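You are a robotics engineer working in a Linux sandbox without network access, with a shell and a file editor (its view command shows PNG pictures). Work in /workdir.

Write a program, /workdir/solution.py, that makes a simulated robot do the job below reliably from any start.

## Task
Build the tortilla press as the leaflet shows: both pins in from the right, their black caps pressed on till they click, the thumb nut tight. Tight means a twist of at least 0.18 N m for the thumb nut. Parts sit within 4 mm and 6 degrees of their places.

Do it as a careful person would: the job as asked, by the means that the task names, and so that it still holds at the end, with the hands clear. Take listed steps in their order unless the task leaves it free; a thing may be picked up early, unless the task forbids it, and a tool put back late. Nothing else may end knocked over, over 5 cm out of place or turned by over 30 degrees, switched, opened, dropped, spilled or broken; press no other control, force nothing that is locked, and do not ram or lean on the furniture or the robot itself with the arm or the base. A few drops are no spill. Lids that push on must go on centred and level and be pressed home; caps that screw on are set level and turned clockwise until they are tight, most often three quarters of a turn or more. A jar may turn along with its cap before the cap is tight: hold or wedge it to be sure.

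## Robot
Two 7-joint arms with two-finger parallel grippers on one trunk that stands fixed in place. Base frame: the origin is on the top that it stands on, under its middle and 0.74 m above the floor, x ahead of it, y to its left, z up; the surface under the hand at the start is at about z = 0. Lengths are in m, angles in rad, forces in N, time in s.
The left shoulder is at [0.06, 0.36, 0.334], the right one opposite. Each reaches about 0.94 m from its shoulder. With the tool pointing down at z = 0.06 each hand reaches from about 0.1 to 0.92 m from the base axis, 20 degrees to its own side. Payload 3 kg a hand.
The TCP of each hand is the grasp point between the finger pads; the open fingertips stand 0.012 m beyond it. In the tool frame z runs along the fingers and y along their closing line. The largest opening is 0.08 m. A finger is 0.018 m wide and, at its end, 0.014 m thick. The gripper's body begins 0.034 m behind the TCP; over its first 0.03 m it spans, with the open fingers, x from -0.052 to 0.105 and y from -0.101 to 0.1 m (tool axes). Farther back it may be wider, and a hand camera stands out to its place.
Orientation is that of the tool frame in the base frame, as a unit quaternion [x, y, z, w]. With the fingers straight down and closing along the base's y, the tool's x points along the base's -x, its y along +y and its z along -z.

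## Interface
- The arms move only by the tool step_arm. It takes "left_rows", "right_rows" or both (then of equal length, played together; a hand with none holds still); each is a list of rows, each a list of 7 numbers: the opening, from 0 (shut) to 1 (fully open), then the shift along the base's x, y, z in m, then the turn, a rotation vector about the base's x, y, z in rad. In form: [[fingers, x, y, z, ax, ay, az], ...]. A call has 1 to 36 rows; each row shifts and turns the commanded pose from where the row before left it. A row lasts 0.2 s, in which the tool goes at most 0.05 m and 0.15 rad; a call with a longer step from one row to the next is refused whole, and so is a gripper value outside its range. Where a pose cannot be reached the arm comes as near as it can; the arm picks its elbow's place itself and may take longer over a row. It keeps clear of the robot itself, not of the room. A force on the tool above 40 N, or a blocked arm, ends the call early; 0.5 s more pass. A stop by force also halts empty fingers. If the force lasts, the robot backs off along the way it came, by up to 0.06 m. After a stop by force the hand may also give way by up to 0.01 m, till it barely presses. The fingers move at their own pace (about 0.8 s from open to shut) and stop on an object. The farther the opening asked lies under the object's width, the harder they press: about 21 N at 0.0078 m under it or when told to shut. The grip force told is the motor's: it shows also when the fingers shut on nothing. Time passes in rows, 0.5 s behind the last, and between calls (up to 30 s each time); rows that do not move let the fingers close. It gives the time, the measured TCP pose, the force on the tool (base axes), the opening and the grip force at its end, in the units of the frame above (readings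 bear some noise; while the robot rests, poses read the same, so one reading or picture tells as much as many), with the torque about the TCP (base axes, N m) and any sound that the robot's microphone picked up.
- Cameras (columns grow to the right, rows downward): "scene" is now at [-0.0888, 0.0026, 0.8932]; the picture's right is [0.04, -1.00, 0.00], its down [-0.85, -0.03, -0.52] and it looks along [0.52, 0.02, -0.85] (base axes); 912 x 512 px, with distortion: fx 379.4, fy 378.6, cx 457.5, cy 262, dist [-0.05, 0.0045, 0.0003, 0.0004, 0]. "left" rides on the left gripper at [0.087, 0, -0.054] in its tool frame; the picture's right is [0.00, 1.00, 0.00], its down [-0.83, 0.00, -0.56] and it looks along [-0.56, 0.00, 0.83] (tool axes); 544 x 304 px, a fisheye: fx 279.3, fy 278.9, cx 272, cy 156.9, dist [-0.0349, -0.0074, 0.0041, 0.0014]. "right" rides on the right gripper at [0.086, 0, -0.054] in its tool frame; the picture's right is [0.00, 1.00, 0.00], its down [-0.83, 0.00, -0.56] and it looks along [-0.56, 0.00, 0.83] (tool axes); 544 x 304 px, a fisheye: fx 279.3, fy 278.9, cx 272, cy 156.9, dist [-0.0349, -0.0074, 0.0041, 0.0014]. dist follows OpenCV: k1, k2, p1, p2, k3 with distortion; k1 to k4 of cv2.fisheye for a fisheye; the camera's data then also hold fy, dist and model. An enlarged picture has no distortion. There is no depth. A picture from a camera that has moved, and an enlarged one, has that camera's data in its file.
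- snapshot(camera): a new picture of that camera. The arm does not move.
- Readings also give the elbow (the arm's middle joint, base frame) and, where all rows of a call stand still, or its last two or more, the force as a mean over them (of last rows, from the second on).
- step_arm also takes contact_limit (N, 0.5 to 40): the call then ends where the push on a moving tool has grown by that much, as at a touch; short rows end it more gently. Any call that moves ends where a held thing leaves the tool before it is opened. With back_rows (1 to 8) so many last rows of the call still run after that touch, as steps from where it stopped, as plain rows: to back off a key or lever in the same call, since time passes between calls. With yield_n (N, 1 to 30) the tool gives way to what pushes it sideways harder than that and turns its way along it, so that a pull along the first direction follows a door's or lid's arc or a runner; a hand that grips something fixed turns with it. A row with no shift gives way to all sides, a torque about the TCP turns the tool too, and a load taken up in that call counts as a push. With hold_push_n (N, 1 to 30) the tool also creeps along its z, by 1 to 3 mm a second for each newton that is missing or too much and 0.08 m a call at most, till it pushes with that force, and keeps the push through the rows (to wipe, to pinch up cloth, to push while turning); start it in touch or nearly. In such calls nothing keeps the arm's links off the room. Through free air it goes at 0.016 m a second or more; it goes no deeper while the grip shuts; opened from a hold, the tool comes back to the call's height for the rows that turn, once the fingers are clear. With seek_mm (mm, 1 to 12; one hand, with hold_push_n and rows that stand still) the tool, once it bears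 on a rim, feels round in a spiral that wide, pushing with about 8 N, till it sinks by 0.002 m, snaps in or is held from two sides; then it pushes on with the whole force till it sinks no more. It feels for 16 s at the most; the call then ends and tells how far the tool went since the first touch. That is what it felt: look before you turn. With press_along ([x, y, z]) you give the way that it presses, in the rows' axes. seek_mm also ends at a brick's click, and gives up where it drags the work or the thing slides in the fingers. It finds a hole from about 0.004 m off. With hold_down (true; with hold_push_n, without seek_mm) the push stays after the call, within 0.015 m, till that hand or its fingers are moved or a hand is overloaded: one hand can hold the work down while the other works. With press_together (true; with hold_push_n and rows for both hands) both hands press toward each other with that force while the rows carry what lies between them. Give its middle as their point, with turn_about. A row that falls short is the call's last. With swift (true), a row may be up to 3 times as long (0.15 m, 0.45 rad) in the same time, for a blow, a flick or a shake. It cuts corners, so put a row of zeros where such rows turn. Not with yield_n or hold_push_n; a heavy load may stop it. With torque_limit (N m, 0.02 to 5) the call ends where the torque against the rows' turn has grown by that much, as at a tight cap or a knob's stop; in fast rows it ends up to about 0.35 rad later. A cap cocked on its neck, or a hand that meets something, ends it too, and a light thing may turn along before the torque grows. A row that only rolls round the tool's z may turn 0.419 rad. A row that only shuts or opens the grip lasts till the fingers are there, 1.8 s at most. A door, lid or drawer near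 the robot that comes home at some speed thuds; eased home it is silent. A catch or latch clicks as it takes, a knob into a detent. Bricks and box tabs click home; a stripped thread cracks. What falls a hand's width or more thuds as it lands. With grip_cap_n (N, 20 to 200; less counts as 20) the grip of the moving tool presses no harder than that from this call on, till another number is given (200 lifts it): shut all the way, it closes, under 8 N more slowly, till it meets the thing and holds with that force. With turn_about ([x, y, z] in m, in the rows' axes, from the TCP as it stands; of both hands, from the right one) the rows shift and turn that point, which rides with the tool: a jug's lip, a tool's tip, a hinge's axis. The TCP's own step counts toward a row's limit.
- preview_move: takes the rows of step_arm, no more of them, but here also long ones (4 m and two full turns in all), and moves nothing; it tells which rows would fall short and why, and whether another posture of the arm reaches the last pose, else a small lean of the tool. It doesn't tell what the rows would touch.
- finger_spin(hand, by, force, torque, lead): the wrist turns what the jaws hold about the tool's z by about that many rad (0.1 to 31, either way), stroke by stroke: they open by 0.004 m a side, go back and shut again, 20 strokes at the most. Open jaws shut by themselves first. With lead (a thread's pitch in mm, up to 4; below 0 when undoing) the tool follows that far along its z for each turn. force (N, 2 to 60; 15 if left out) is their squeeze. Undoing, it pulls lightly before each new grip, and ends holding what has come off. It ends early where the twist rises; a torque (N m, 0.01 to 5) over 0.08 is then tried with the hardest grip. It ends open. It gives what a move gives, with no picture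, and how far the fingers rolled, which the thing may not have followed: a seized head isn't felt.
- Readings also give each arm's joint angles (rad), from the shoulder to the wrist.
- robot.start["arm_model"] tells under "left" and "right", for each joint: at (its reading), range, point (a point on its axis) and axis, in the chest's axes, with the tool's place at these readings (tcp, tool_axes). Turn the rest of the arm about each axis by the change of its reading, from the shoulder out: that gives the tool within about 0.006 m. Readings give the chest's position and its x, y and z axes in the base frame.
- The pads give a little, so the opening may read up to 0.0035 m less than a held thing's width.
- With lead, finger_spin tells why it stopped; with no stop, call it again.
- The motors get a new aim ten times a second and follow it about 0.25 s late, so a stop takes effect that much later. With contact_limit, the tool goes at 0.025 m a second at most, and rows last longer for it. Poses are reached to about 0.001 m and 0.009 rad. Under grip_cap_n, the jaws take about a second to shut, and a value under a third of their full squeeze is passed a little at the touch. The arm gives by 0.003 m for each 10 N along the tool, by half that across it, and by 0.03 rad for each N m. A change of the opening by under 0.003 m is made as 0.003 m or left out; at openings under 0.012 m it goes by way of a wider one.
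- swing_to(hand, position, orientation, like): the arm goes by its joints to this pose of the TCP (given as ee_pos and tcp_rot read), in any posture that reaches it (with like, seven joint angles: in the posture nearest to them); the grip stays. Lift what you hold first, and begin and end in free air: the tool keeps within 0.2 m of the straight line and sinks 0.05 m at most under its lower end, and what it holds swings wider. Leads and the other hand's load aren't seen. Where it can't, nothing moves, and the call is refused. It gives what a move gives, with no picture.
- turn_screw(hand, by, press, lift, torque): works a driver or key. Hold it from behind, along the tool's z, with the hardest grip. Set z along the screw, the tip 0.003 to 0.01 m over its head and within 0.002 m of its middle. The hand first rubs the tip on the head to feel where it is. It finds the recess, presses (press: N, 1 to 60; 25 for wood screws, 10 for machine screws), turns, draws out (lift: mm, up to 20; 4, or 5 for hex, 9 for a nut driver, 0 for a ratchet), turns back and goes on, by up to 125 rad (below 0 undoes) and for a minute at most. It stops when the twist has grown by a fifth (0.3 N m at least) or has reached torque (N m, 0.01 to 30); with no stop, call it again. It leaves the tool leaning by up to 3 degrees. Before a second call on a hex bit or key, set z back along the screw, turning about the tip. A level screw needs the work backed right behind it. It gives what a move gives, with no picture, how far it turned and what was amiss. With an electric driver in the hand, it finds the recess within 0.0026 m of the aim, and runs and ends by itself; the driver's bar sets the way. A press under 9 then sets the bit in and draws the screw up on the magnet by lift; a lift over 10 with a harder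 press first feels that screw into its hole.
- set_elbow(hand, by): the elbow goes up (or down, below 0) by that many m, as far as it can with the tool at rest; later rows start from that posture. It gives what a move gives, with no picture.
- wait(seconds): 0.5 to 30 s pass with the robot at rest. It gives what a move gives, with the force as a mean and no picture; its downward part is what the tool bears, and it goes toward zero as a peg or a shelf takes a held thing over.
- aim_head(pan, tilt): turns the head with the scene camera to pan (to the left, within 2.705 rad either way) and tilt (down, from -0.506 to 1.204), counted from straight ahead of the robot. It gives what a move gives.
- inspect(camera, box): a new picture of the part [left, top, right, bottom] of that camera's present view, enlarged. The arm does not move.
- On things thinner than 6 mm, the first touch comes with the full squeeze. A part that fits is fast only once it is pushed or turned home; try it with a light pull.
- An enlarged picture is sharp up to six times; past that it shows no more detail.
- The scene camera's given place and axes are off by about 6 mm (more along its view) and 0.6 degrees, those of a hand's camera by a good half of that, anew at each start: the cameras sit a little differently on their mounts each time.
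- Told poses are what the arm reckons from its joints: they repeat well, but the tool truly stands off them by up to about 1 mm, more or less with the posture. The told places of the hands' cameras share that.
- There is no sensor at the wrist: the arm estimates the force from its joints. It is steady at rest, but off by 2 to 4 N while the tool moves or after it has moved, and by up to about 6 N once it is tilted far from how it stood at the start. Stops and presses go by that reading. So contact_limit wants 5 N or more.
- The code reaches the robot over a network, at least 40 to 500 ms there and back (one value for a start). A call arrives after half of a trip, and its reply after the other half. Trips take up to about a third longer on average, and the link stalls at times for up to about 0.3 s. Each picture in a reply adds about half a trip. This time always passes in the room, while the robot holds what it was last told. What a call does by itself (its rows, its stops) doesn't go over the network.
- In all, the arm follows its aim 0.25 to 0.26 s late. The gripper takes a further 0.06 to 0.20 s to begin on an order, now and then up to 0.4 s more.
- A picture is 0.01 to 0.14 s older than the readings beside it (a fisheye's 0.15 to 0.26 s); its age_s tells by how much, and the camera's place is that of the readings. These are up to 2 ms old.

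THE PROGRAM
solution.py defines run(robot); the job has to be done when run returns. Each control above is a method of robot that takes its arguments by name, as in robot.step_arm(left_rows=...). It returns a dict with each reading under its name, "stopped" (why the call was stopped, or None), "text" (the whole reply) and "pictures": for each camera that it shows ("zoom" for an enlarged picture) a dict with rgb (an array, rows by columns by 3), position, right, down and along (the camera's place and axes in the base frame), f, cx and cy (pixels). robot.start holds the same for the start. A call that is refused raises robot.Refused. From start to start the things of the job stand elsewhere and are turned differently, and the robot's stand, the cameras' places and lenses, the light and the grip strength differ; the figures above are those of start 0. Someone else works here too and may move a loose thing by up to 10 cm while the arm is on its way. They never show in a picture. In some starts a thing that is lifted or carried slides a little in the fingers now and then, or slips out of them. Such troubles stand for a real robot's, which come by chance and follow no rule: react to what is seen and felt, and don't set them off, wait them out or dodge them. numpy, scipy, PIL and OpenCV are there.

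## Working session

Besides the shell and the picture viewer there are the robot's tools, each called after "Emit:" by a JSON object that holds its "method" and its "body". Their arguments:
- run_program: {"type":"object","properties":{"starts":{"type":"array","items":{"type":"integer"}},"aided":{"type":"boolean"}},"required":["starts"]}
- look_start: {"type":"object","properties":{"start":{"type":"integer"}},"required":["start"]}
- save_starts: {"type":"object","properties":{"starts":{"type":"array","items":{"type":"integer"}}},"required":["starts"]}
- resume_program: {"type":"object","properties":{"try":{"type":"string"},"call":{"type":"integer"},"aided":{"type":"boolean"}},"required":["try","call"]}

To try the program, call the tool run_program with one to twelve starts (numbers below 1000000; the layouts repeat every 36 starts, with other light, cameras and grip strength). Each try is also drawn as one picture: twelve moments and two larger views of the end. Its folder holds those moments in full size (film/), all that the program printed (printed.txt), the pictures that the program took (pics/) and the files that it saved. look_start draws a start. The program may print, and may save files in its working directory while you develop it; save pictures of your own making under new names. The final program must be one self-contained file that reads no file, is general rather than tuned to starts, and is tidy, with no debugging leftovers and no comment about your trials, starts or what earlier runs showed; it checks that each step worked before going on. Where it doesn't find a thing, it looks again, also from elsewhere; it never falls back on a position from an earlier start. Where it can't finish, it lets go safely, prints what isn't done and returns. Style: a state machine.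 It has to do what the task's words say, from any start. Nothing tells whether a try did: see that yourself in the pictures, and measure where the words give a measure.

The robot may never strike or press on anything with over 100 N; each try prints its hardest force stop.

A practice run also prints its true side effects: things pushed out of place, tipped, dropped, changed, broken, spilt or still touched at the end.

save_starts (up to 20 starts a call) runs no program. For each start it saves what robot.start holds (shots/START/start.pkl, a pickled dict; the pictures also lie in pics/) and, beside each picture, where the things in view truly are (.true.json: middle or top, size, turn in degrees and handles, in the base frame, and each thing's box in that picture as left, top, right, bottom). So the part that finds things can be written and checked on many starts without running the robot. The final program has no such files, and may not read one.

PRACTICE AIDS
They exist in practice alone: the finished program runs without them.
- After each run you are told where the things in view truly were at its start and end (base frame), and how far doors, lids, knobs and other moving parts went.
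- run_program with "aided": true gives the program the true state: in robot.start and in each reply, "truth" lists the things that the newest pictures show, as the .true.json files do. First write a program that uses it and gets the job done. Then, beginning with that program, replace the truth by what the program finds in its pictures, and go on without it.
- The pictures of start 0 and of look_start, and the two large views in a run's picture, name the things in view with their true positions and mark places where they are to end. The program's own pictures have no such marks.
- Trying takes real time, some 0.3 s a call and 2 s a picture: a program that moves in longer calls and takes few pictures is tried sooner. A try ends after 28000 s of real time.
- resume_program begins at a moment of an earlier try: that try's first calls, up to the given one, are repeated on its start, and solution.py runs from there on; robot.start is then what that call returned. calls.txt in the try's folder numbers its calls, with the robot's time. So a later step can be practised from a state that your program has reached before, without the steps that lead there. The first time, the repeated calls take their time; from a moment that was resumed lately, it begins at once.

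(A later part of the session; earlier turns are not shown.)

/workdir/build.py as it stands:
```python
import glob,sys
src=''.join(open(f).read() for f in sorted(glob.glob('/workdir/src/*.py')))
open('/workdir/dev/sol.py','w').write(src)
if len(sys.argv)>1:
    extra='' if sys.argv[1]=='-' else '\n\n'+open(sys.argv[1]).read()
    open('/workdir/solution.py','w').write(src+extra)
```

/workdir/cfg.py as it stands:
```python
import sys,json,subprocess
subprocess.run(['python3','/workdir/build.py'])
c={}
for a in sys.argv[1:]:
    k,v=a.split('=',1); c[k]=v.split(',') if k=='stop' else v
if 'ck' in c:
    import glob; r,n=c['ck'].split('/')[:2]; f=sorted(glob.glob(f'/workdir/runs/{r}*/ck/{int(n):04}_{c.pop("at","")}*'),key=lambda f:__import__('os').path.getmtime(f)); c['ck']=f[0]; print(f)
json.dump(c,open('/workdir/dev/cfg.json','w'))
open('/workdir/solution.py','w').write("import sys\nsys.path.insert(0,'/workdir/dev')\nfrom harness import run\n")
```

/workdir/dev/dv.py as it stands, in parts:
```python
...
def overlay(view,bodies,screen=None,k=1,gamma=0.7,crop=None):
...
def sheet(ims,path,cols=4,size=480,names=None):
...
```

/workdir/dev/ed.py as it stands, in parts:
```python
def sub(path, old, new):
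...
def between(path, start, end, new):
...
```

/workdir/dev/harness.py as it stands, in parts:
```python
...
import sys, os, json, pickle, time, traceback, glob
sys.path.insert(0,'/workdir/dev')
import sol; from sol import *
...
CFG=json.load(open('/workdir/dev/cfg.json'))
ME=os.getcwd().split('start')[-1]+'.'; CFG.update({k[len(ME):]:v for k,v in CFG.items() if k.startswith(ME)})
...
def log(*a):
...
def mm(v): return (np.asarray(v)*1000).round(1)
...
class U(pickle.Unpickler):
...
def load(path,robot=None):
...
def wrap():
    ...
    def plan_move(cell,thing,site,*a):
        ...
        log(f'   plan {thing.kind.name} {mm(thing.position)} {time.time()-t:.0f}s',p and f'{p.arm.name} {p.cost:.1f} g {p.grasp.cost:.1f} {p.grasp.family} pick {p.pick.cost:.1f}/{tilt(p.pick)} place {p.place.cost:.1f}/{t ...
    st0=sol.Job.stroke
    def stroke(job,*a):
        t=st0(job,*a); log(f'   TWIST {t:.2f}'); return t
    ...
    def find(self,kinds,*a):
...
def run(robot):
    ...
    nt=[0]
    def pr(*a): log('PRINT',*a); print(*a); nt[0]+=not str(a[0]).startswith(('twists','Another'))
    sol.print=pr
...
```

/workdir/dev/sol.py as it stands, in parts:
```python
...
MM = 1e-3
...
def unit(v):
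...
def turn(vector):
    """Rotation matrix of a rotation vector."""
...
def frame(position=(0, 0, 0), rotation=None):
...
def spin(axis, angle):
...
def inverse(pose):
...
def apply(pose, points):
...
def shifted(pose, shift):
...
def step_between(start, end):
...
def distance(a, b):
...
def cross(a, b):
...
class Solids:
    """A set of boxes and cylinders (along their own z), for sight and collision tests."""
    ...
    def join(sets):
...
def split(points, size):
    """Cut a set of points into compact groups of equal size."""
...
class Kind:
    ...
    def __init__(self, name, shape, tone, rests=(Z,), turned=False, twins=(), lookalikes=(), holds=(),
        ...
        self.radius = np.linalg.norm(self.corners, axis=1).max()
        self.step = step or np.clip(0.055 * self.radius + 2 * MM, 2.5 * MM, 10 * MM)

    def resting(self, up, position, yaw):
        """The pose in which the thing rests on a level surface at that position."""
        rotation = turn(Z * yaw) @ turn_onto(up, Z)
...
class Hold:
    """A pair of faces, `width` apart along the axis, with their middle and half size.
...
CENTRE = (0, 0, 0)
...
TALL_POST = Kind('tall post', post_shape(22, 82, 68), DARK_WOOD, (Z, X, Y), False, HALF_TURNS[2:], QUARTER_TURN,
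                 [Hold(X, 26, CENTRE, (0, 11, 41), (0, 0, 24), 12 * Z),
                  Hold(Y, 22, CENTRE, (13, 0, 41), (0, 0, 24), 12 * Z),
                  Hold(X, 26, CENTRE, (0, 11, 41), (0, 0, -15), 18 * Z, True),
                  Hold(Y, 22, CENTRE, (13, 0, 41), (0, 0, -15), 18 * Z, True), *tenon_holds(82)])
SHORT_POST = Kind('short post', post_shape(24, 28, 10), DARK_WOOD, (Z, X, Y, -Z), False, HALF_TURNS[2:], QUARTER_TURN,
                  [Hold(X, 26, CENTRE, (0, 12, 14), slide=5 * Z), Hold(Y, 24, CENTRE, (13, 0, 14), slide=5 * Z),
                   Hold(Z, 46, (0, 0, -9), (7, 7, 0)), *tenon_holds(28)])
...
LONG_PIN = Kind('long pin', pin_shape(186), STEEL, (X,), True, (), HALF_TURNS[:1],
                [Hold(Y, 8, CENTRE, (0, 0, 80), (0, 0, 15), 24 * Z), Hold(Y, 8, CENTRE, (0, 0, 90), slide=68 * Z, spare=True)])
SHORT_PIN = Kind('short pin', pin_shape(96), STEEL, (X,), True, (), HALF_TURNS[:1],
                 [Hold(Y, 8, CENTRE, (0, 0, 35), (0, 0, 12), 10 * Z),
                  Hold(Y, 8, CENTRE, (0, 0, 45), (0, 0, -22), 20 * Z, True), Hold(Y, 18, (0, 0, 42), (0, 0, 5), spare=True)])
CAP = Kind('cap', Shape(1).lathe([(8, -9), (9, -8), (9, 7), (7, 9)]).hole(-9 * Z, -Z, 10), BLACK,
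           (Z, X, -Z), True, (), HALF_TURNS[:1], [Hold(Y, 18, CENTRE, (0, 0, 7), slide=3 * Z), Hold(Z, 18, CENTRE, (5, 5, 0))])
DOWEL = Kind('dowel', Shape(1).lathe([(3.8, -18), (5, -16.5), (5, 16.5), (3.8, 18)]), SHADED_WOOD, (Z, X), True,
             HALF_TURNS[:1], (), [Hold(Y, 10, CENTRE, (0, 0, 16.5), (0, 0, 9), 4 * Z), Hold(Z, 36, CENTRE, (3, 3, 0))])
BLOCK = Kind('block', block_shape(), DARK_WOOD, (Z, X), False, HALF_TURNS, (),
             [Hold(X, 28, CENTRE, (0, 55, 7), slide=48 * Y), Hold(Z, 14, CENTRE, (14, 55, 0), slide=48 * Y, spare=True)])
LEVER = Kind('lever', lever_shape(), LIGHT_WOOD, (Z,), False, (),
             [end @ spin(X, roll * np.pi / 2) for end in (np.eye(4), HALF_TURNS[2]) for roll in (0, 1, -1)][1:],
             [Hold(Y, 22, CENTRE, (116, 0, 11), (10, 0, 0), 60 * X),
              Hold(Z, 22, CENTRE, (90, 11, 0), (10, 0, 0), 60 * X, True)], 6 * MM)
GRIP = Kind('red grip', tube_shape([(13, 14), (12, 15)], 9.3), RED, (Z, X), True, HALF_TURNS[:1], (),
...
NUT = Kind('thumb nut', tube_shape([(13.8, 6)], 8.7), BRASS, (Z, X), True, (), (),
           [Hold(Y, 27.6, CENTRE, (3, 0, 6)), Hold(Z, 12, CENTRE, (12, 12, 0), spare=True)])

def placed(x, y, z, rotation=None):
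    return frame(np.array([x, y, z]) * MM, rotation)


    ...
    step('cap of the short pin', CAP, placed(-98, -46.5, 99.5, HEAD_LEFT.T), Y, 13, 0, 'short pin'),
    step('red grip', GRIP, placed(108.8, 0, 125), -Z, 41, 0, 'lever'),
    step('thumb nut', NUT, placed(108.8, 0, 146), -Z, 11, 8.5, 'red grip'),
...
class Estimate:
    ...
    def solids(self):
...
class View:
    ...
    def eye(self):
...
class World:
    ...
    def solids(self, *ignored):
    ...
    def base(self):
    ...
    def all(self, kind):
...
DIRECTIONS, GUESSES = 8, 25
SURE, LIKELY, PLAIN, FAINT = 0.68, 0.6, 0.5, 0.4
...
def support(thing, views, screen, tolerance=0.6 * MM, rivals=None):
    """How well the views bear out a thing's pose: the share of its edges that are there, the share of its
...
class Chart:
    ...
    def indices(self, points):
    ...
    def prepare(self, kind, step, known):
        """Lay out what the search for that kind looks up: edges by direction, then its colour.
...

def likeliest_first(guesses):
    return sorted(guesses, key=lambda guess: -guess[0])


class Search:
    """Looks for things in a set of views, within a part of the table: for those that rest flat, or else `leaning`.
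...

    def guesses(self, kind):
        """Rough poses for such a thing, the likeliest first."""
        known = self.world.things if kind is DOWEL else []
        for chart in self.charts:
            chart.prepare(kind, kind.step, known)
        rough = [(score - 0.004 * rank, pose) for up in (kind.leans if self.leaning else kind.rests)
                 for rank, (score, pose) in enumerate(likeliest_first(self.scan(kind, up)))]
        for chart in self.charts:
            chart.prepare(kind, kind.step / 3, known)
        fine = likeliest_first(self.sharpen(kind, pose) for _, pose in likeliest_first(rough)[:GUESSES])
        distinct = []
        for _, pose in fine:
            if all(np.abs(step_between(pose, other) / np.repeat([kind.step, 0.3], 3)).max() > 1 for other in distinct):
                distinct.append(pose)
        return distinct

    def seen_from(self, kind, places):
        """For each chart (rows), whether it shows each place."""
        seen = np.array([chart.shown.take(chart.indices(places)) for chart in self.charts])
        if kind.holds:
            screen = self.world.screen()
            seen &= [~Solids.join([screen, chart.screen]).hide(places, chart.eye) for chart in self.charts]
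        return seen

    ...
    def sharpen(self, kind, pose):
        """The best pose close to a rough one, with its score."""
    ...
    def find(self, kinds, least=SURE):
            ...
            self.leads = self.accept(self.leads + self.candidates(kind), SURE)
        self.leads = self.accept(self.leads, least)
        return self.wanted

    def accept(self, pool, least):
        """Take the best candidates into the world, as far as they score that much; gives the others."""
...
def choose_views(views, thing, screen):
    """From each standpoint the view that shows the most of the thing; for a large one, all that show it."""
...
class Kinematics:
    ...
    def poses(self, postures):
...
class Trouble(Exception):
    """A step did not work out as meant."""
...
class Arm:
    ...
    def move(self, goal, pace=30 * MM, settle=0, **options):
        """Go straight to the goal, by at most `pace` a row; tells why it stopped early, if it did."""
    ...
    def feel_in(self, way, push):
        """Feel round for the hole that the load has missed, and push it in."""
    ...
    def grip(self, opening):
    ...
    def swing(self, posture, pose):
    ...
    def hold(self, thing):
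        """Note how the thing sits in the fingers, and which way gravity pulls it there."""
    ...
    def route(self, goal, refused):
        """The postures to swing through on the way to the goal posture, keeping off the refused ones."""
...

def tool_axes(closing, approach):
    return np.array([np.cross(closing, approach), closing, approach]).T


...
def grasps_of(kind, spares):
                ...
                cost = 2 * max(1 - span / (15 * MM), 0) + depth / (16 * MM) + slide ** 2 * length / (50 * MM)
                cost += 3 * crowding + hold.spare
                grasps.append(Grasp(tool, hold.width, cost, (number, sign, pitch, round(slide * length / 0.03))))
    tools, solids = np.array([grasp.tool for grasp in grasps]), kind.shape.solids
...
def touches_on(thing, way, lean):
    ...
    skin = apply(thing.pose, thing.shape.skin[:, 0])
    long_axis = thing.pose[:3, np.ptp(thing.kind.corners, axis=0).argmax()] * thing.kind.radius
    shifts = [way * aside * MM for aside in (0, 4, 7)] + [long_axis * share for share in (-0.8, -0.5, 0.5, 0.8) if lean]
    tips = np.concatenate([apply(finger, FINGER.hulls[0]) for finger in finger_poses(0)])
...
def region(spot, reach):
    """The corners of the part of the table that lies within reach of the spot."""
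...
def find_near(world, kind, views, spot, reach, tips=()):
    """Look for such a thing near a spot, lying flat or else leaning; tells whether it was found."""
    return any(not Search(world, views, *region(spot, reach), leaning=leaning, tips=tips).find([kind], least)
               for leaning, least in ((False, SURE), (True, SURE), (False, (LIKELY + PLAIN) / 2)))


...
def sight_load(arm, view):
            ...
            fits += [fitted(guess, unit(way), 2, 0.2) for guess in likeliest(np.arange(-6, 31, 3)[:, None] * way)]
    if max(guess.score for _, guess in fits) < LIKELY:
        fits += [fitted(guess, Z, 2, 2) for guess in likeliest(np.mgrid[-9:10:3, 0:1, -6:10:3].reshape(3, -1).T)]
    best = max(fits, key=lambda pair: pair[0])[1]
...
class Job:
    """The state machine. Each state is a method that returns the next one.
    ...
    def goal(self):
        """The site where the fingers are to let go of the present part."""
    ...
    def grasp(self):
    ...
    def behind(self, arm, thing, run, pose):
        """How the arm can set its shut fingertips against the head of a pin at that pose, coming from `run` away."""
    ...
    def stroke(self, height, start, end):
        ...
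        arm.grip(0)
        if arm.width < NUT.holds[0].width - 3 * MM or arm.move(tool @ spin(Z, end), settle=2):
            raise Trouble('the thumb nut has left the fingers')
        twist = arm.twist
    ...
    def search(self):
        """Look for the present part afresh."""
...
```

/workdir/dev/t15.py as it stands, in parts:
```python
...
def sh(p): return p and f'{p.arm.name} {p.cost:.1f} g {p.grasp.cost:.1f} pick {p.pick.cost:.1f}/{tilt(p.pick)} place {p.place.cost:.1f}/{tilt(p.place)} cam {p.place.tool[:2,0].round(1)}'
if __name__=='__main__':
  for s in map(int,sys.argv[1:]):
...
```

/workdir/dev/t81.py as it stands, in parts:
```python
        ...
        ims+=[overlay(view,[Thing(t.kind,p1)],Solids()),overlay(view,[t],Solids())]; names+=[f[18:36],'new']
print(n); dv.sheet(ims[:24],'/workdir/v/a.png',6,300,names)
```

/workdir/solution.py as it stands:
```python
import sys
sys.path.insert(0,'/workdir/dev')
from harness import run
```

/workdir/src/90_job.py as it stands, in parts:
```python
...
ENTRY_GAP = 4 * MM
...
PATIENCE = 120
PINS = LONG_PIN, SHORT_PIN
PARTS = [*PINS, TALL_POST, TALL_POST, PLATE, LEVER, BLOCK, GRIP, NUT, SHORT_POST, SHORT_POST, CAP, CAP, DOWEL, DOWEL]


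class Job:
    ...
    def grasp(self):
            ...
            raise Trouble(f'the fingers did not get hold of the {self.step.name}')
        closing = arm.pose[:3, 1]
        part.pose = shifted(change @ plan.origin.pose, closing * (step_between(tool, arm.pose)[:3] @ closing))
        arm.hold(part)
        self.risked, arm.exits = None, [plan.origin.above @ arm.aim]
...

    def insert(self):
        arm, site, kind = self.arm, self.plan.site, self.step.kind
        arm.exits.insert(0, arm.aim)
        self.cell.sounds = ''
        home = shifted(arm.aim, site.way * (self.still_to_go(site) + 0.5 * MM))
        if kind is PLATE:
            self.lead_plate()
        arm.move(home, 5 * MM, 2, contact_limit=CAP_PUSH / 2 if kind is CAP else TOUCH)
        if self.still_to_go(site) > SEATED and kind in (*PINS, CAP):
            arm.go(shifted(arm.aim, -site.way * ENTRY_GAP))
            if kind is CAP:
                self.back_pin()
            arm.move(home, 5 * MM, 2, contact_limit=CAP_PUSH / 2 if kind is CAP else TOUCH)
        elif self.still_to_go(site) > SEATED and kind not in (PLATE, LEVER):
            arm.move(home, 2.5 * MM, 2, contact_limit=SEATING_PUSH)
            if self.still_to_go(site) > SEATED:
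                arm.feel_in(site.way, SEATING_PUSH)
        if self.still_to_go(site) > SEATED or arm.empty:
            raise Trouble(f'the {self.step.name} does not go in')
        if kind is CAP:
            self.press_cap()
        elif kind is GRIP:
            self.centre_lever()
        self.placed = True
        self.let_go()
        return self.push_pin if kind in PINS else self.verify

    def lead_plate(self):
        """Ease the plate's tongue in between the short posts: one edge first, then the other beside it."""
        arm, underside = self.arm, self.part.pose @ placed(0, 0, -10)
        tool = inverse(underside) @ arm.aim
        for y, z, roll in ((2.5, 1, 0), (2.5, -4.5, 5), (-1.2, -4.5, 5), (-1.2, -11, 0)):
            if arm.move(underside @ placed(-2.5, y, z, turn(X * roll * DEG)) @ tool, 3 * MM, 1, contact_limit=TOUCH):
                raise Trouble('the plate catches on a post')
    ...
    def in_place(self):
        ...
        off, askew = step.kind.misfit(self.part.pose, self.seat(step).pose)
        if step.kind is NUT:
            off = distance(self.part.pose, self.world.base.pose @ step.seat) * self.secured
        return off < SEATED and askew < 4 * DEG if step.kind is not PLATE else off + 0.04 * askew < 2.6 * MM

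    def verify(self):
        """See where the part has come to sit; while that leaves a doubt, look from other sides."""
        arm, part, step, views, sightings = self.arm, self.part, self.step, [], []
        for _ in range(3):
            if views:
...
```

```bash
cd /workdir && rm -rf src_045 && cp -r src src_045 && cat > /tmp/e2.py <<'EOF'
import sys; sys.path.insert(0,'/workdir/dev')
from ed import *
# --- askew pose
sub('90_job', """        closing = arm.pose[:3, 1]
        part.pose = shifted(change @ plan.origin.pose, closing * (step_between(tool, arm.pose)[:3] @ closing))
""", """        part.pose = as_gripped(part.pose, arm.pose @ inverse(tool) @ change @ plan.origin.pose, arm.pose)
""")
sub('70_grasps', """def tool_axes(closing, approach):
""", """def as_gripped(pose, meant, tool):
    \"\"\"What becomes of a thing's pose as the fingers shut: along their closing line they bring it to the one meant.\"\"\"
    closing, pivot, turning = tool[:3, 1], apply(tool, PAD_MIDDLE * Z), step_between(pose, meant)[3:]
    pose = frame(pivot, turn(turning - closing * (turning @ closing))) @ frame(-pivot) @ pose
    return shifted(pose, closing * (step_between(pose, meant)[:3] @ closing))


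def tool_axes(closing, approach):
""")
sub('85_sight', "    if max(guess.score for _, guess in fits) < LIKELY:\n", "    if max(guess.score for _, guess in fits) < 0.8:\n")
sub('70_grasps', """                cost += 3 * crowding + hold.spare
""", """                end_on = kind.turned * max(1 - np.arccos(abs(unit(apply(tool, LENS))[2])) / (30 * DEG), 0)
                cost += 3 * crowding + 2 * end_on + hold.spare
""")
# --- grip
sub('20_parts', "-Z, 41, 0, 'lever')", "-Z, 41, 34, 'lever')")
between('90_job', "    def insert(self):", "    def lead_plate(self):", '''    def insert(self):
        """Bring the part home. Only a touch may come on the lever's stud: a push would lift the tall posts out."""
        arm, site, kind = self.arm, self.plan.site, self.step.kind
        arm.exits.insert(0, arm.aim)
        self.cell.sounds = ''
        home = shifted(arm.aim, site.way * (self.still_to_go(site) + 0.5 * MM))
        touch, enough = CAP_PUSH / 2 if kind is CAP else TOUCH, self.step.run / 2 if kind in PEGGED else SEATED
        if kind is PLATE:
            self.lead_plate()
        arm.move(home, 5 * MM, 2, contact_limit=touch)
        if self.still_to_go(site) > enough and kind in (*PINS, CAP):
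            arm.go(shifted(arm.aim, -site.way * ENTRY_GAP))
            if kind is CAP:
                self.back_pin()
            arm.move(home, 5 * MM, 2, contact_limit=touch)
        if self.still_to_go(site) > enough and kind in PEGGED:
            arm.move(home, 2.5 * MM, 2, contact_limit=SEATING_PUSH)
        if self.still_to_go(site) > enough and kind in PEGGED:
            arm.feel_in(site.way, SEATING_PUSH)
            arm.exits[0] = shifted(arm.aim, site.way * (self.still_to_go(site) - site.run))
        if self.still_to_go(site) > enough or arm.empty:
            raise Trouble(f'the {self.step.name} does not go in')
        if kind is CAP:
            self.press_cap()
        elif kind is GRIP:
            self.centre_lever()
        self.placed = True
        self.let_go()
        if kind is GRIP:
            self.part.pose = self.seat(self.step).pose
        return self.push_pin if kind in PINS else self.verify

''')
sub('90_job', "PINS = LONG_PIN, SHORT_PIN\n", "PINS = LONG_PIN, SHORT_PIN\nPEGGED = TALL_POST, SHORT_POST, DOWEL, BLOCK\n")
# --- cap, drop position
sub('90_job', """        if step.kind is NUT:
            off = distance(self.part.pose, self.world.base.pose @ step.seat) * self.secured
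""", """        if step.kind is CAP and not self.secured:
            return False
        if step.kind is NUT:
            off = distance(self.part.pose, self.world.base.pose @ step.seat) * self.secured
""")
sub('90_job', """        arm, part, step, views, sightings = self.arm, self.part, self.step, [], []
""", """        arm, part, step, views, sightings = self.arm, self.part, self.step, [], [(PLAIN, self.part.pose)]
""")
EOF
python3 /tmp/e2.py && sed -n '/def verify/,/def tick_off/p' src/90_job.py && cat dev/ed.py
```

```text
    def verify(self):
        """See where the part has come to sit; while that leaves a doubt, look from other sides."""
        arm, part, step, views, sightings = self.arm, self.part, self.step, [], [(PLAIN, self.part.pose)]
        for _ in range(3):
            if views:
                arm.stand_to_see(part.position, 0.17 + part.kind.radius, None, 35 * DEG, [part], views)
            views.append(arm.look(around(part.corners, 35 * MM)))
            pair = [views[-1], witness(self.cell)]
            if register(self.world, pair[:1], pair[1]) < PLAIN:
                return self.find_press
            if step.anchor:
                self.confirm_built(step.anchor, pair)
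            sightings.append((self.confirm_built(step.name, pair), part.pose))
            if sightings[-1][0] > PLAIN and self.in_place():
                return self.reach_nut if step.kind is NUT and not self.secured else self.tick_off
        score, part.pose = max(sightings, key=lambda sighting: sighting[0])
        print(f'The {step.name} is not seen in its place')
        if self.secured and (step.kind is CAP or score < PLAIN):
            return self.tick_off
        if score > PLAIN and step.kind in (*PINS, NUT):
            return self.reach_nut if step.kind is NUT else self.push_pin
        self.placed = False
        return self.choose if score > PLAIN else self.search

    def tick_off(self):
def sub(path, old, new):
    p=path if path.startswith('/') else '/workdir/src/'+path.removesuffix('.py')+'.py'
    s=open(p).read()
    assert s.count(old)==1, (s.count(old), old)
    open(p,'w').write(s.replace(old,new))
def between(path, start, end, new):
    p=path if path.startswith('/') else '/workdir/src/'+path.removesuffix('.py')+'.py'
    s=open(p).read()
    assert s.count(start)==1, (s.count(start), start)
    i=s.index(start); j=s.index(end,i+1) if end else len(s)
    open(p,'w').write(s[:i]+new+s[j:])
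```

```bash
cd /workdir && cat > /tmp/e3.py <<'EOF'
import sys; sys.path.insert(0,'/workdir/dev')
from ed import *
sub('90_job', "(step.kind is CAP or score < PLAIN)", "(step.kind is CAP or score <= PLAIN)")
sub('90_job', """        if arm.width < NUT.holds[0].width - 3 * MM or arm.move(tool @ spin(Z, end), settle=2):
""", """        self.placed = arm.width > NUT.holds[0].width - 3 * MM
        if not self.placed or arm.move(tool @ spin(Z, end), settle=2):
""")
sub('20_parts', """        self.step = step or np.clip(0.055 * self.radius + 2 * MM, 2.5 * MM, 10 * MM)
""", """        self.step = step or np.clip(0.055 * self.radius + 2 * MM, 2.5 * MM, 10 * MM)
        sizes = np.ptp(self.corners, axis=0)
        self.axis, self.long = np.eye(3)[sizes.argmax()], bool(holds) and sizes.max() > 3.6 * np.median(sizes)
""")
sub('20_parts', """              Hold(Z, 22, CENTRE, (90, 11, 0), (10, 0, 0), 60 * X, True)], 6 * MM)""",
"""              Hold(Z, 22, CENTRE, (90, 11, 0), (10, 0, 0), 60 * X, True),
              Hold(X, 7.6, (102.7, 0, 32), (0, 0, 19), slide=6 * Z, spare=True)], 6 * MM)""")
sub('70_grasps', """    long_axis = thing.pose[:3, np.ptp(thing.kind.corners, axis=0).argmax()] * thing.kind.radius
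""", """    long_axis = thing.pose[:3, :3] @ thing.kind.axis * thing.kind.radius
""")
sub('40_find', """def likeliest_first(guesses):
""", '''class Rod:
    """A long thing that lies with one side up, reduced to its depth and breadth at stations along its axis."""

    PITCH = 2.5 * MM

    def __init__(self, kind, up):
        self.kind, self.axes = kind, np.array([kind.axis, np.cross(up, kind.axis), up])
        along, across, above = self.axes @ kind.shape.skin[:, 0].T
        self.stations, spacing = np.linspace(along.min() + 2 * MM, along.max() - 2 * MM, 16, retstep=True)
        slabs = np.abs(along - self.stations[:, None]) < max(spacing / 2, 6 * MM)
        self.depths, self.breadths = (-above * slabs).max(1), (across * slabs).max(1)

    def lying(self, ground):
        """The height and slope in which it comes to rest on the ground under its stations (columns)."""
        needed, (behind, ahead) = ground + self.depths, np.split(self.stations, 2)
        slopes = (needed[:, None, 8:] - needed[:, :8, None]) / (ahead - behind[:, None])
        heights = (needed[:, :8, None] - slopes * behind[:, None]).reshape(len(ground), -1)
        return heights.max(1), slopes.reshape(len(ground), -1)[np.arange(len(ground)), heights.argmax(1)]

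    def marks(self, chart, middles, rotations):
        """For each pose: how strong the edges are on its two sides and how like its colour is,
        summed over the stations that the chart shows; and the number of those."""
        axes = rotations[..., 0]
        sides = unit(cross(axes, middles - chart.eye))
        _, across, above = np.einsum('ni,nij->jn', sides, rotations)[..., None]
        widths = np.linalg.norm([across * self.breadths, above * self.depths], 1 + self.kind.turned, 0)[..., None]
        spine = middles[:, None] + self.stations[:, None] * axes[:, None]
        x, y = (chart.cells(spine[:, -1]) - chart.cells(spine[:, 0])).T
        layers = np.round((np.arctan2(y, x) / np.pi + 0.5) * DIRECTIONS).astype(int)[:, None] % DIRECTIONS
        cells = [chart.indices(spine + side * widths * sides[:, None]) + layers * chart.shown.size for side in (-1, 1)]
        middle = chart.indices(spine)
        shown = chart.shown.take(middle)
        marks = [chart.maps.take(cells[0]), chart.maps.take(cells[1]), chart.maps[-1].take(middle), 255]
        return np.array([(mark * shown).sum(1) for mark in marks]) / 255

    def scan(self, charts, things, low, high):
        """The best poses, with their scores, in which it could lie on or across the things."""
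        corner, pitch = low - self.kind.radius, self.PITCH
        relief = np.zeros(np.ceil((high - corner + self.kind.radius) / pitch).astype(int)[::-1] + 1, np.float32)
        hulls = [apply(thing.pose, hull) for thing in things for hull in thing.shape.hulls]
        for hull in sorted((hull for hull in hulls if hull[:, 2].max() < 0.14), key=lambda hull: hull[:, 2].max()):
            outline = cv2.convexHull(np.round((hull[:, :2] - corner) / pitch).astype(np.int32))
            cv2.fillConvexPoly(relief, outline, hull[:, 2].max())
        relief = cv2.dilate(relief, np.ones((int(1.4 * self.breadths.min() / pitch) | 1,) * 2, np.uint8))
        reach = np.linalg.norm(high - low) / 2
        grid = np.mgrid[-reach:reach:3 * pitch, -reach:reach:pitch, 0:1].reshape(3, -1).T
        for yaw in np.arange(0, 2 * np.pi, 1.4 * pitch / self.kind.radius):
            along, across, _ = turn(Z * yaw).T
            middles = grid @ turn(Z * yaw).T + np.r_[(low + high) / 2, 0]
            middles = middles[((low <= middles[:, :2]) & (middles[:, :2] <= high)).all(1)]
            cells = np.round((middles[:, None, :2] + self.stations[:, None] * along[:2] - corner) / pitch).astype(int)
            middles[:, 2], slopes = self.lying(relief[cells[..., 1], cells[..., 0]])
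            axes = unit(along + slopes[:, None] * Z)
            rotations = np.stack([axes, np.broadcast_to(across, axes.shape), cross(axes, across)], -1)
            left, right, colour, count = sum(self.marks(chart, middles, rotations) for chart in charts)
            scores = (0.8 * np.sqrt(left * right) + 0.2 * colour) / (count + 6) * (np.abs(slopes) < 1)
            for best in np.argsort(-scores)[:3]:
                yield scores[best], frame(middles[best], rotations[best] @ self.axes)


def likeliest_first(guesses):
''')
between('40_find', "    def guesses(self, kind):", "    def seen_from(", '''    def guesses(self, kind):
        """Rough poses for such a thing, the likeliest first."""
        across = self.leaning and kind.long
        known = self.world.things if across or kind is DOWEL else []
        for chart in self.charts:
            chart.prepare(kind, Rod.PITCH if across else kind.step, known)
        if across:
            found = [guess for up in kind.rests
                     for guess in Rod(kind, up).scan(self.charts, self.world.things, self.low, self.high)]
        else:
            rough = [(score - 0.004 * rank, pose) for up in (kind.leans if self.leaning else kind.rests)
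                     for rank, (score, pose) in enumerate(likeliest_first(self.scan(kind, up)))]
            for chart in self.charts:
                chart.prepare(kind, kind.step / 3, known)
            found = [self.sharpen(kind, pose) for _, pose in likeliest_first(rough)[:GUESSES]]
        distinct = []
        for _, pose in likeliest_first(found)[:8 * GUESSES]:
            if all(np.abs(step_between(pose, other) / np.repeat([kind.step, 0.3], 3)).max() > 1 for other in distinct):
                distinct.append(pose)
        return distinct

''')
EOF
python3 /tmp/e3.py && python3 build.py && cd dev && python3 -c "
from sol import *
import sol
for k in [v for v in vars(sol).values() if isinstance(v,Kind)]: print(k.name,k.long,k.axis, np.ptp(k.corners,axis=0).round(3))
for k in (LONG_PIN,LEVER,BLOCK):
    r=Rod(k,k.rests[0]); print(r.stations.round(3),r.depths.round(4),r.breadths.round(4))
"; ls /workdir/runs/045_start74/fits | grep find | head -20 | tr '\n' ' '; ls /workdir/runs/045_start76/fits | grep find | head -20 | tr '\n' ' '
```

```text
base False [1. 0. 0.] [0.25  0.17  0.032]
post board False [1. 0. 0.] [0.33  0.26  0.026]
pin board False [1. 0. 0.] [0.33  0.28  0.023]
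leaflet False [0. 1. 0.] [0.191 0.421 0.261]
tall post True [0. 0. 1.] [0.026 0.022 0.1  ]
short post False [0. 0. 1.] [0.026 0.024 0.046]
plate False [1. 0. 0.] [0.18  0.15  0.042]
long pin True [0. 0. 1.] [0.017 0.017 0.187]
short pin True [0. 0. 1.] [0.017 0.017 0.097]
cap False [0. 0. 1.] [0.017 0.017 0.018]
dowel True [0. 0. 1.] [0.01  0.01  0.036]
block True [0. 1. 0.] [0.028 0.11  0.014]
lever True [1. 0. 0.] [0.234 0.022 0.063]
red grip False [0. 0. 1.] [0.025 0.025 0.03 ]
thumb nut False [1. 0. 0.] [0.027 0.027 0.012]
[-0.092 -0.08  -0.067 -0.055 -0.043 -0.031 -0.019 -0.006  0.006  0.018
  0.03   0.042  0.054  0.067  0.079  0.091] [0.0037 0.0037 0.0037 0.0037 0.0037 0.0037 0.0037 0.0037 0.0037 0.0037
 0.0037 0.0037 0.0037 0.0037 0.0088 0.0088] [0.0037 0.0037 0.0037 0.0037 0.0037 0.0037 0.0037 0.0037 0.0037 0.0037
 0.0037 0.0037 0.0037 0.0037 0.009  0.009 ]
[-0.115 -0.099 -0.084 -0.069 -0.054 -0.038 -0.023 -0.008  0.008  0.023
  0.038  0.054  0.069  0.084  0.099  0.115] [0.011 0.011 0.011 0.011 0.011 0.011 0.011 0.011 0.011 0.011 0.011 0.011
 0.011 0.011 0.011 0.011] [0.011 0.011 0.011 0.011 0.011 0.011 0.011 0.011 0.011 0.011 0.011 0.011
 0.011 0.011 0.011 0.011]
[-0.053 -0.046 -0.039 -0.032 -0.025 -0.018 -0.011 -0.004  0.004  0.011
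  0.018  0.025  0.032  0.039  0.046  0.053] [0.007 0.007 0.007 0.007 0.007 0.007 0.007 0.007 0.007 0.007 0.007 0.007
 0.007 0.007 0.007 0.007] [0.014 0.014 0.014 0.014 0.014 0.014 0.014 0.014 0.014 0.014 0.014 0.014
 0.014 0.014 0.014 0.014]
0013_find.pkl 0053_find.pkl 0059_find.pkl 0121_find.pkl 0132_find.pkl 0215_find.pkl 0310_find.pkl 0321_find.pkl 0327_find.pkl 0333_find.pkl 0341_find.pkl 0349_find.pkl 0357_find.pkl 0363_find.pkl 0369_find.pkl 0377_find.pkl 0385_find.pkl 0393_find.pkl 0401_find.pkl 0407_find.pkl 0013_find.pkl 0053_find.pkl 0109_find.pkl 0397_find.pkl 0408_find.pkl 0414_find.pkl 0420_find.pkl 0428_find.pkl 0436_find.pkl 0442_find.pkl 0450_find.pkl 0458_find.pkl 0465_find.pkl 0474_find.pkl 0480_find.pkl 0486_find.pkl 0494_find.pkl 0500_find.pkl 0506_find.pkl 0514_find.pkl 
```

```bash
cd /workdir && cat > /tmp/e4.py <<'EOF'
import sys; sys.path.insert(0,'/workdir/dev')
from ed import *
sub('20_parts', """        sizes = np.ptp(self.corners, axis=0)
        self.axis, self.long = np.eye(3)[sizes.argmax()], bool(holds) and sizes.max() > 3.6 * np.median(sizes)
""", """        self.axis = np.eye(3)[np.ptp(self.corners, axis=0).argmax()]
""")
sub('20_parts', """

def placed(x, y, z""", """PINS = LONG_PIN, SHORT_PIN
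RODS = *PINS, LEVER, BLOCK
PEGGED = TALL_POST, SHORT_POST, DOWEL, BLOCK


def placed(x, y, z""")
sub('90_job', "PINS = LONG_PIN, SHORT_PIN\nPEGGED = TALL_POST, SHORT_POST, DOWEL, BLOCK\n", "")
sub('40_find', "self.leaning and kind.long", "self.leaning and kind in RODS")
EOF
python3 /tmp/e4.py && python3 build.py && cat > dev/t82.py <<'EOF'
from harness import *
import harness, dv
def test(run,n,kind,spot,reach=0.14,ims=[]):
    world,views,low,high,kinds,k=load(f'/workdir/runs/{run}/fits/{n:04}_find.pkl'); world.things[k:]=[]
    lo,hi=region(np.array(spot),reach); t=time.time()
    s=Search(world,views,lo,hi,leaning=True); m=s.find([kind])
    print(run,n,len(views),'views',len(s.charts),'charts',low,high,'%.0fs'%(time.time()-t),'found' if not m else 'MISSING',[(round(t.score,2),mm(t.position).tolist(),t.pose[:3,2].round(2).tolist()) for t in world.things[k:]],'leads',[(round(t.score,2),mm(t.position).round().tolist()) for t in sorted(s.leads,key=lambda t:-t.score)[:4]],flush=True)
    best=(world.things[k:] or sorted(s.leads,key=lambda t:-t.score))[:1]
    return [overlay(v,best,Solids()) for v in (choose_views(views,best[0],Solids())[-2:] if best else [])]
if __name__=='__main__':
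    ims=[]
    for n in (321,333,341,349): ims+=test('045_start74',n,LONG_PIN,(0.585,0.176))
    for n in (397,408): ims+=test('045_start76',n,LEVER,(0.486,0.024))
    dv.sheet(ims,'/workdir/v/a.png',4,400)
EOF
cd dev && python3 t82.py 2>&1 | sed 's/np.float64//g'
```

```text
045_start74 321 11 views 3 charts [ 0.37 -0.14] [0.67 0.16] 10s MISSING [] leads [((0.56), [585.0, 176.0, 26.0]), ((0.45), [586.0, 180.0, 27.0]), ((0.45), [597.0, 177.0, 10.0]), ((0.42), [564.0, 141.0, 40.0])]
045_start74 333 2 views 2 charts [ 0.48 -0.14] [ 0.54 -0.08] 7s MISSING [] leads [((0.61), [587.0, 180.0, 24.0]), ((0.57), [588.0, 181.0, 23.0]), ((0.54), [579.0, 174.0, 38.0]), ((0.53), [574.0, 162.0, 40.0])]
045_start74 341 2 views 2 charts [ 0.28 -0.01] [0.5  0.21] 6s MISSING [] leads [((0.48), [587.0, 178.0, 24.0]), ((0.44), [586.0, 177.0, 28.0]), ((0.38), [585.0, 119.0, 9.0]), ((0.37), [583.0, 179.0, 24.0])]
045_start74 349 2 views 2 charts [ 0.54 -0.14] [ 0.6  -0.08] 5s MISSING [] leads [((0.22), [620.0, 289.0, 22.0]), ((0.21), [552.0, 41.0, 36.0])]
045_start76 397 2 views 2 charts [ 0.44 -0.03] [0.54 0.07] 8s found [((0.72), [489.8, 46.6, 99.2], [-0.21, 0.98, -0.01])] leads []
045_start76 408 11 views 3 charts [ 0.34 -0.13] [0.64 0.17] 13s found [((0.79), [489.8, 46.3, 99.0], [-0.21, 0.98, 0.01])] leads []
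```

```bash
cd /workdir && cat > /tmp/e5.py <<'EOF'
import sys; sys.path.insert(0,'/workdir/dev')
from ed import *
sub('80_survey', """    return any(not Search(world, views, *region(spot, reach), leaning=leaning, tips=tips).find([kind], least)
               for leaning, least in ((False, SURE), (True, SURE), (False, (LIKELY + PLAIN) / 2)))
""", """    searches = [Search(world, views, *region(spot, reach + 0.4 * kind.radius * leaning), leaning=leaning, tips=tips)
                for leaning in (False, True)]
    return (any(not search.find([kind]) for search in searches)
            or not searches[kind in RODS].admit((LIKELY + PLAIN) / 2))
""")
sub('40_find', """        self.leads = self.accept(self.leads, least)
        return self.wanted
""", """        return self.admit(least)

    def admit(self, least):
        \"\"\"Take in the leads that score that much; gives the kinds that are still missing.\"\"\"
        self.leads = self.accept(self.leads, least)
        return self.wanted
""")
EOF
python3 /tmp/e5.py && python3 build.py && cat > dev/t83.py <<'EOF'
from harness import *
import harness, dv, sol
wrap(); harness.ROBOT=type('R',(),{'n':0})
sol.Search.find=sol.Search.find
def test(run,n,ck,kind,spot):
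    world,views,low,high,kinds,k=load(f'/workdir/runs/{run}/fits/{n:04}_find.pkl'); world.things[k:]=[]
    CFG['keep']=0
    print(find_near(world,kind,views,np.array(spot),0.05)); t=world.things[-1]
    print([np.round(support(t,[v],world.solids(t),MM),2) for v in choose_views(views,t,Solids())])
    job,_=load(glob.glob(f'/workdir/runs/{run}/ck/{ck:04}_search*')[0]); job.part.pose=t.pose
    p=sol.plan_move(job.cell,job.part,job.goal()); 
    if p: print(p.grasp.width, p.grasp.tool.round(3), p.site.pose.round(3))
os.chdir('/tmp')
test('045_start74',333,304,LONG_PIN,(0.585,0.176))
test('045_start76',397,391,LEVER,(0.486,0.024))
EOF
cd dev && python3 t83.py 2>&1 | sed 's/np.float64//g'
```

```text
   find 0s  MISSING ['long pin'] leads long pin 0.57 [591 179  14] long pin 0.43 [603 205   9] long pin 0.36 [619 292  22]
   find 3s  MISSING ['long pin'] leads long pin 0.61 [587 180  24] long pin 0.56 [587 178  24] long pin 0.54 [579 173  38]
True
[array([0.81, 0.92, 0.62])]
   plan long pin [587.4 179.9  23.9] 1s left 1.3 g 0.0 (0, 1, 280, 0) pick 0.2/0 place 1.2/10  
0.008 [[-0.17  0.    0.98 -0.  ]
 [ 0.    1.    0.    0.  ]
 [-0.98  0.   -0.17  0.02]
 [ 0.    0.    0.    1.  ]] [[ 0.93 -0.    0.37  0.55]
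 [-0.37  0.    0.93  0.1 ]
 [-0.   -1.   -0.    0.04]
 [ 0.    0.    0.    1.  ]]
   find 0s  MISSING ['lever'] leads
   find 5s lever 0.72 [490  47  99]  
True
[array([0.76, 0.75, 1.  ]), array([0.69, 0.79, 1.  ])]
   plan lever [489.8  46.6  99.2] 6s left 2.4 g 1.0 (2, 1, 50, 0) pick 0.6/40 place 0.8/50  
0.0076 [[-0.    1.    0.    0.1 ]
 [ 0.64  0.    0.77 -0.  ]
 [ 0.77  0.   -0.64  0.03]
 [ 0.    0.    0.    1.  ]] [[ 1.   -0.   -0.    0.49]
 [ 0.    1.    0.    0.03]
 [ 0.   -0.    1.    0.1 ]
 [ 0.    0.    0.    1.  ]]
```

```bash
cd /workdir && python3 - <<'EOF'
p='/workdir/dev/harness.py'; s=open(p).read()
s=s.replace("    st0=sol.Job.stroke\n", """    go0=sol.Job.go_over; todo=[int(x) for x in CFG.get('mid','').split(',') if x]; rnd=np.random.default_rng(int(ME[:-1]) if ME[:-1].isdigit() else 0)
    def go_over(job,site,place):
        if len(job.built) in todo:
            todo.remove(len(job.built)); a=job.arm; stops=[a.posture]+a.route(place.loaded,[]); k=rnd.integers(len(stops)-1); f=rnd.uniform(0.1,0.95)
            for q in stops[1:k+1]+[stops[k]+f*(stops[k+1]-stops[k])]: a.swing(q,a.model.poses(q)[0])
            log('INJECT drop',job.step.name,mm(job.part.position)); a.grip(a.width+12*MM); a.grip(0); job.effort=max(job.effort-15,0); raise Trouble('injected '+job.step.name)
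        go0(job,site,place)
    sol.Job.go_over=go_over
    st0=sol.Job.stroke
""")
s=s.replace("('twists','Another')","('twists','Another','Trouble: inj')").replace("nt[0]+=not str(a[0]).startswith","nt[0]+=not ' '.join(map(str,a)).startswith")
open(p,'w').write(s)
EOF
python3 cfg.py keep=1 maxt=8 78.mid=5,5,11,11 79.mid=5,5,11,11 80.mid=10,10,9 81.mid=10,10,9,11 82.mid=10,10,5 83.mid=4,6,12,13,14 84.mid=4,4,13,14 85.mid=0,2,3,7,8,9
```

```text
(no output)
```

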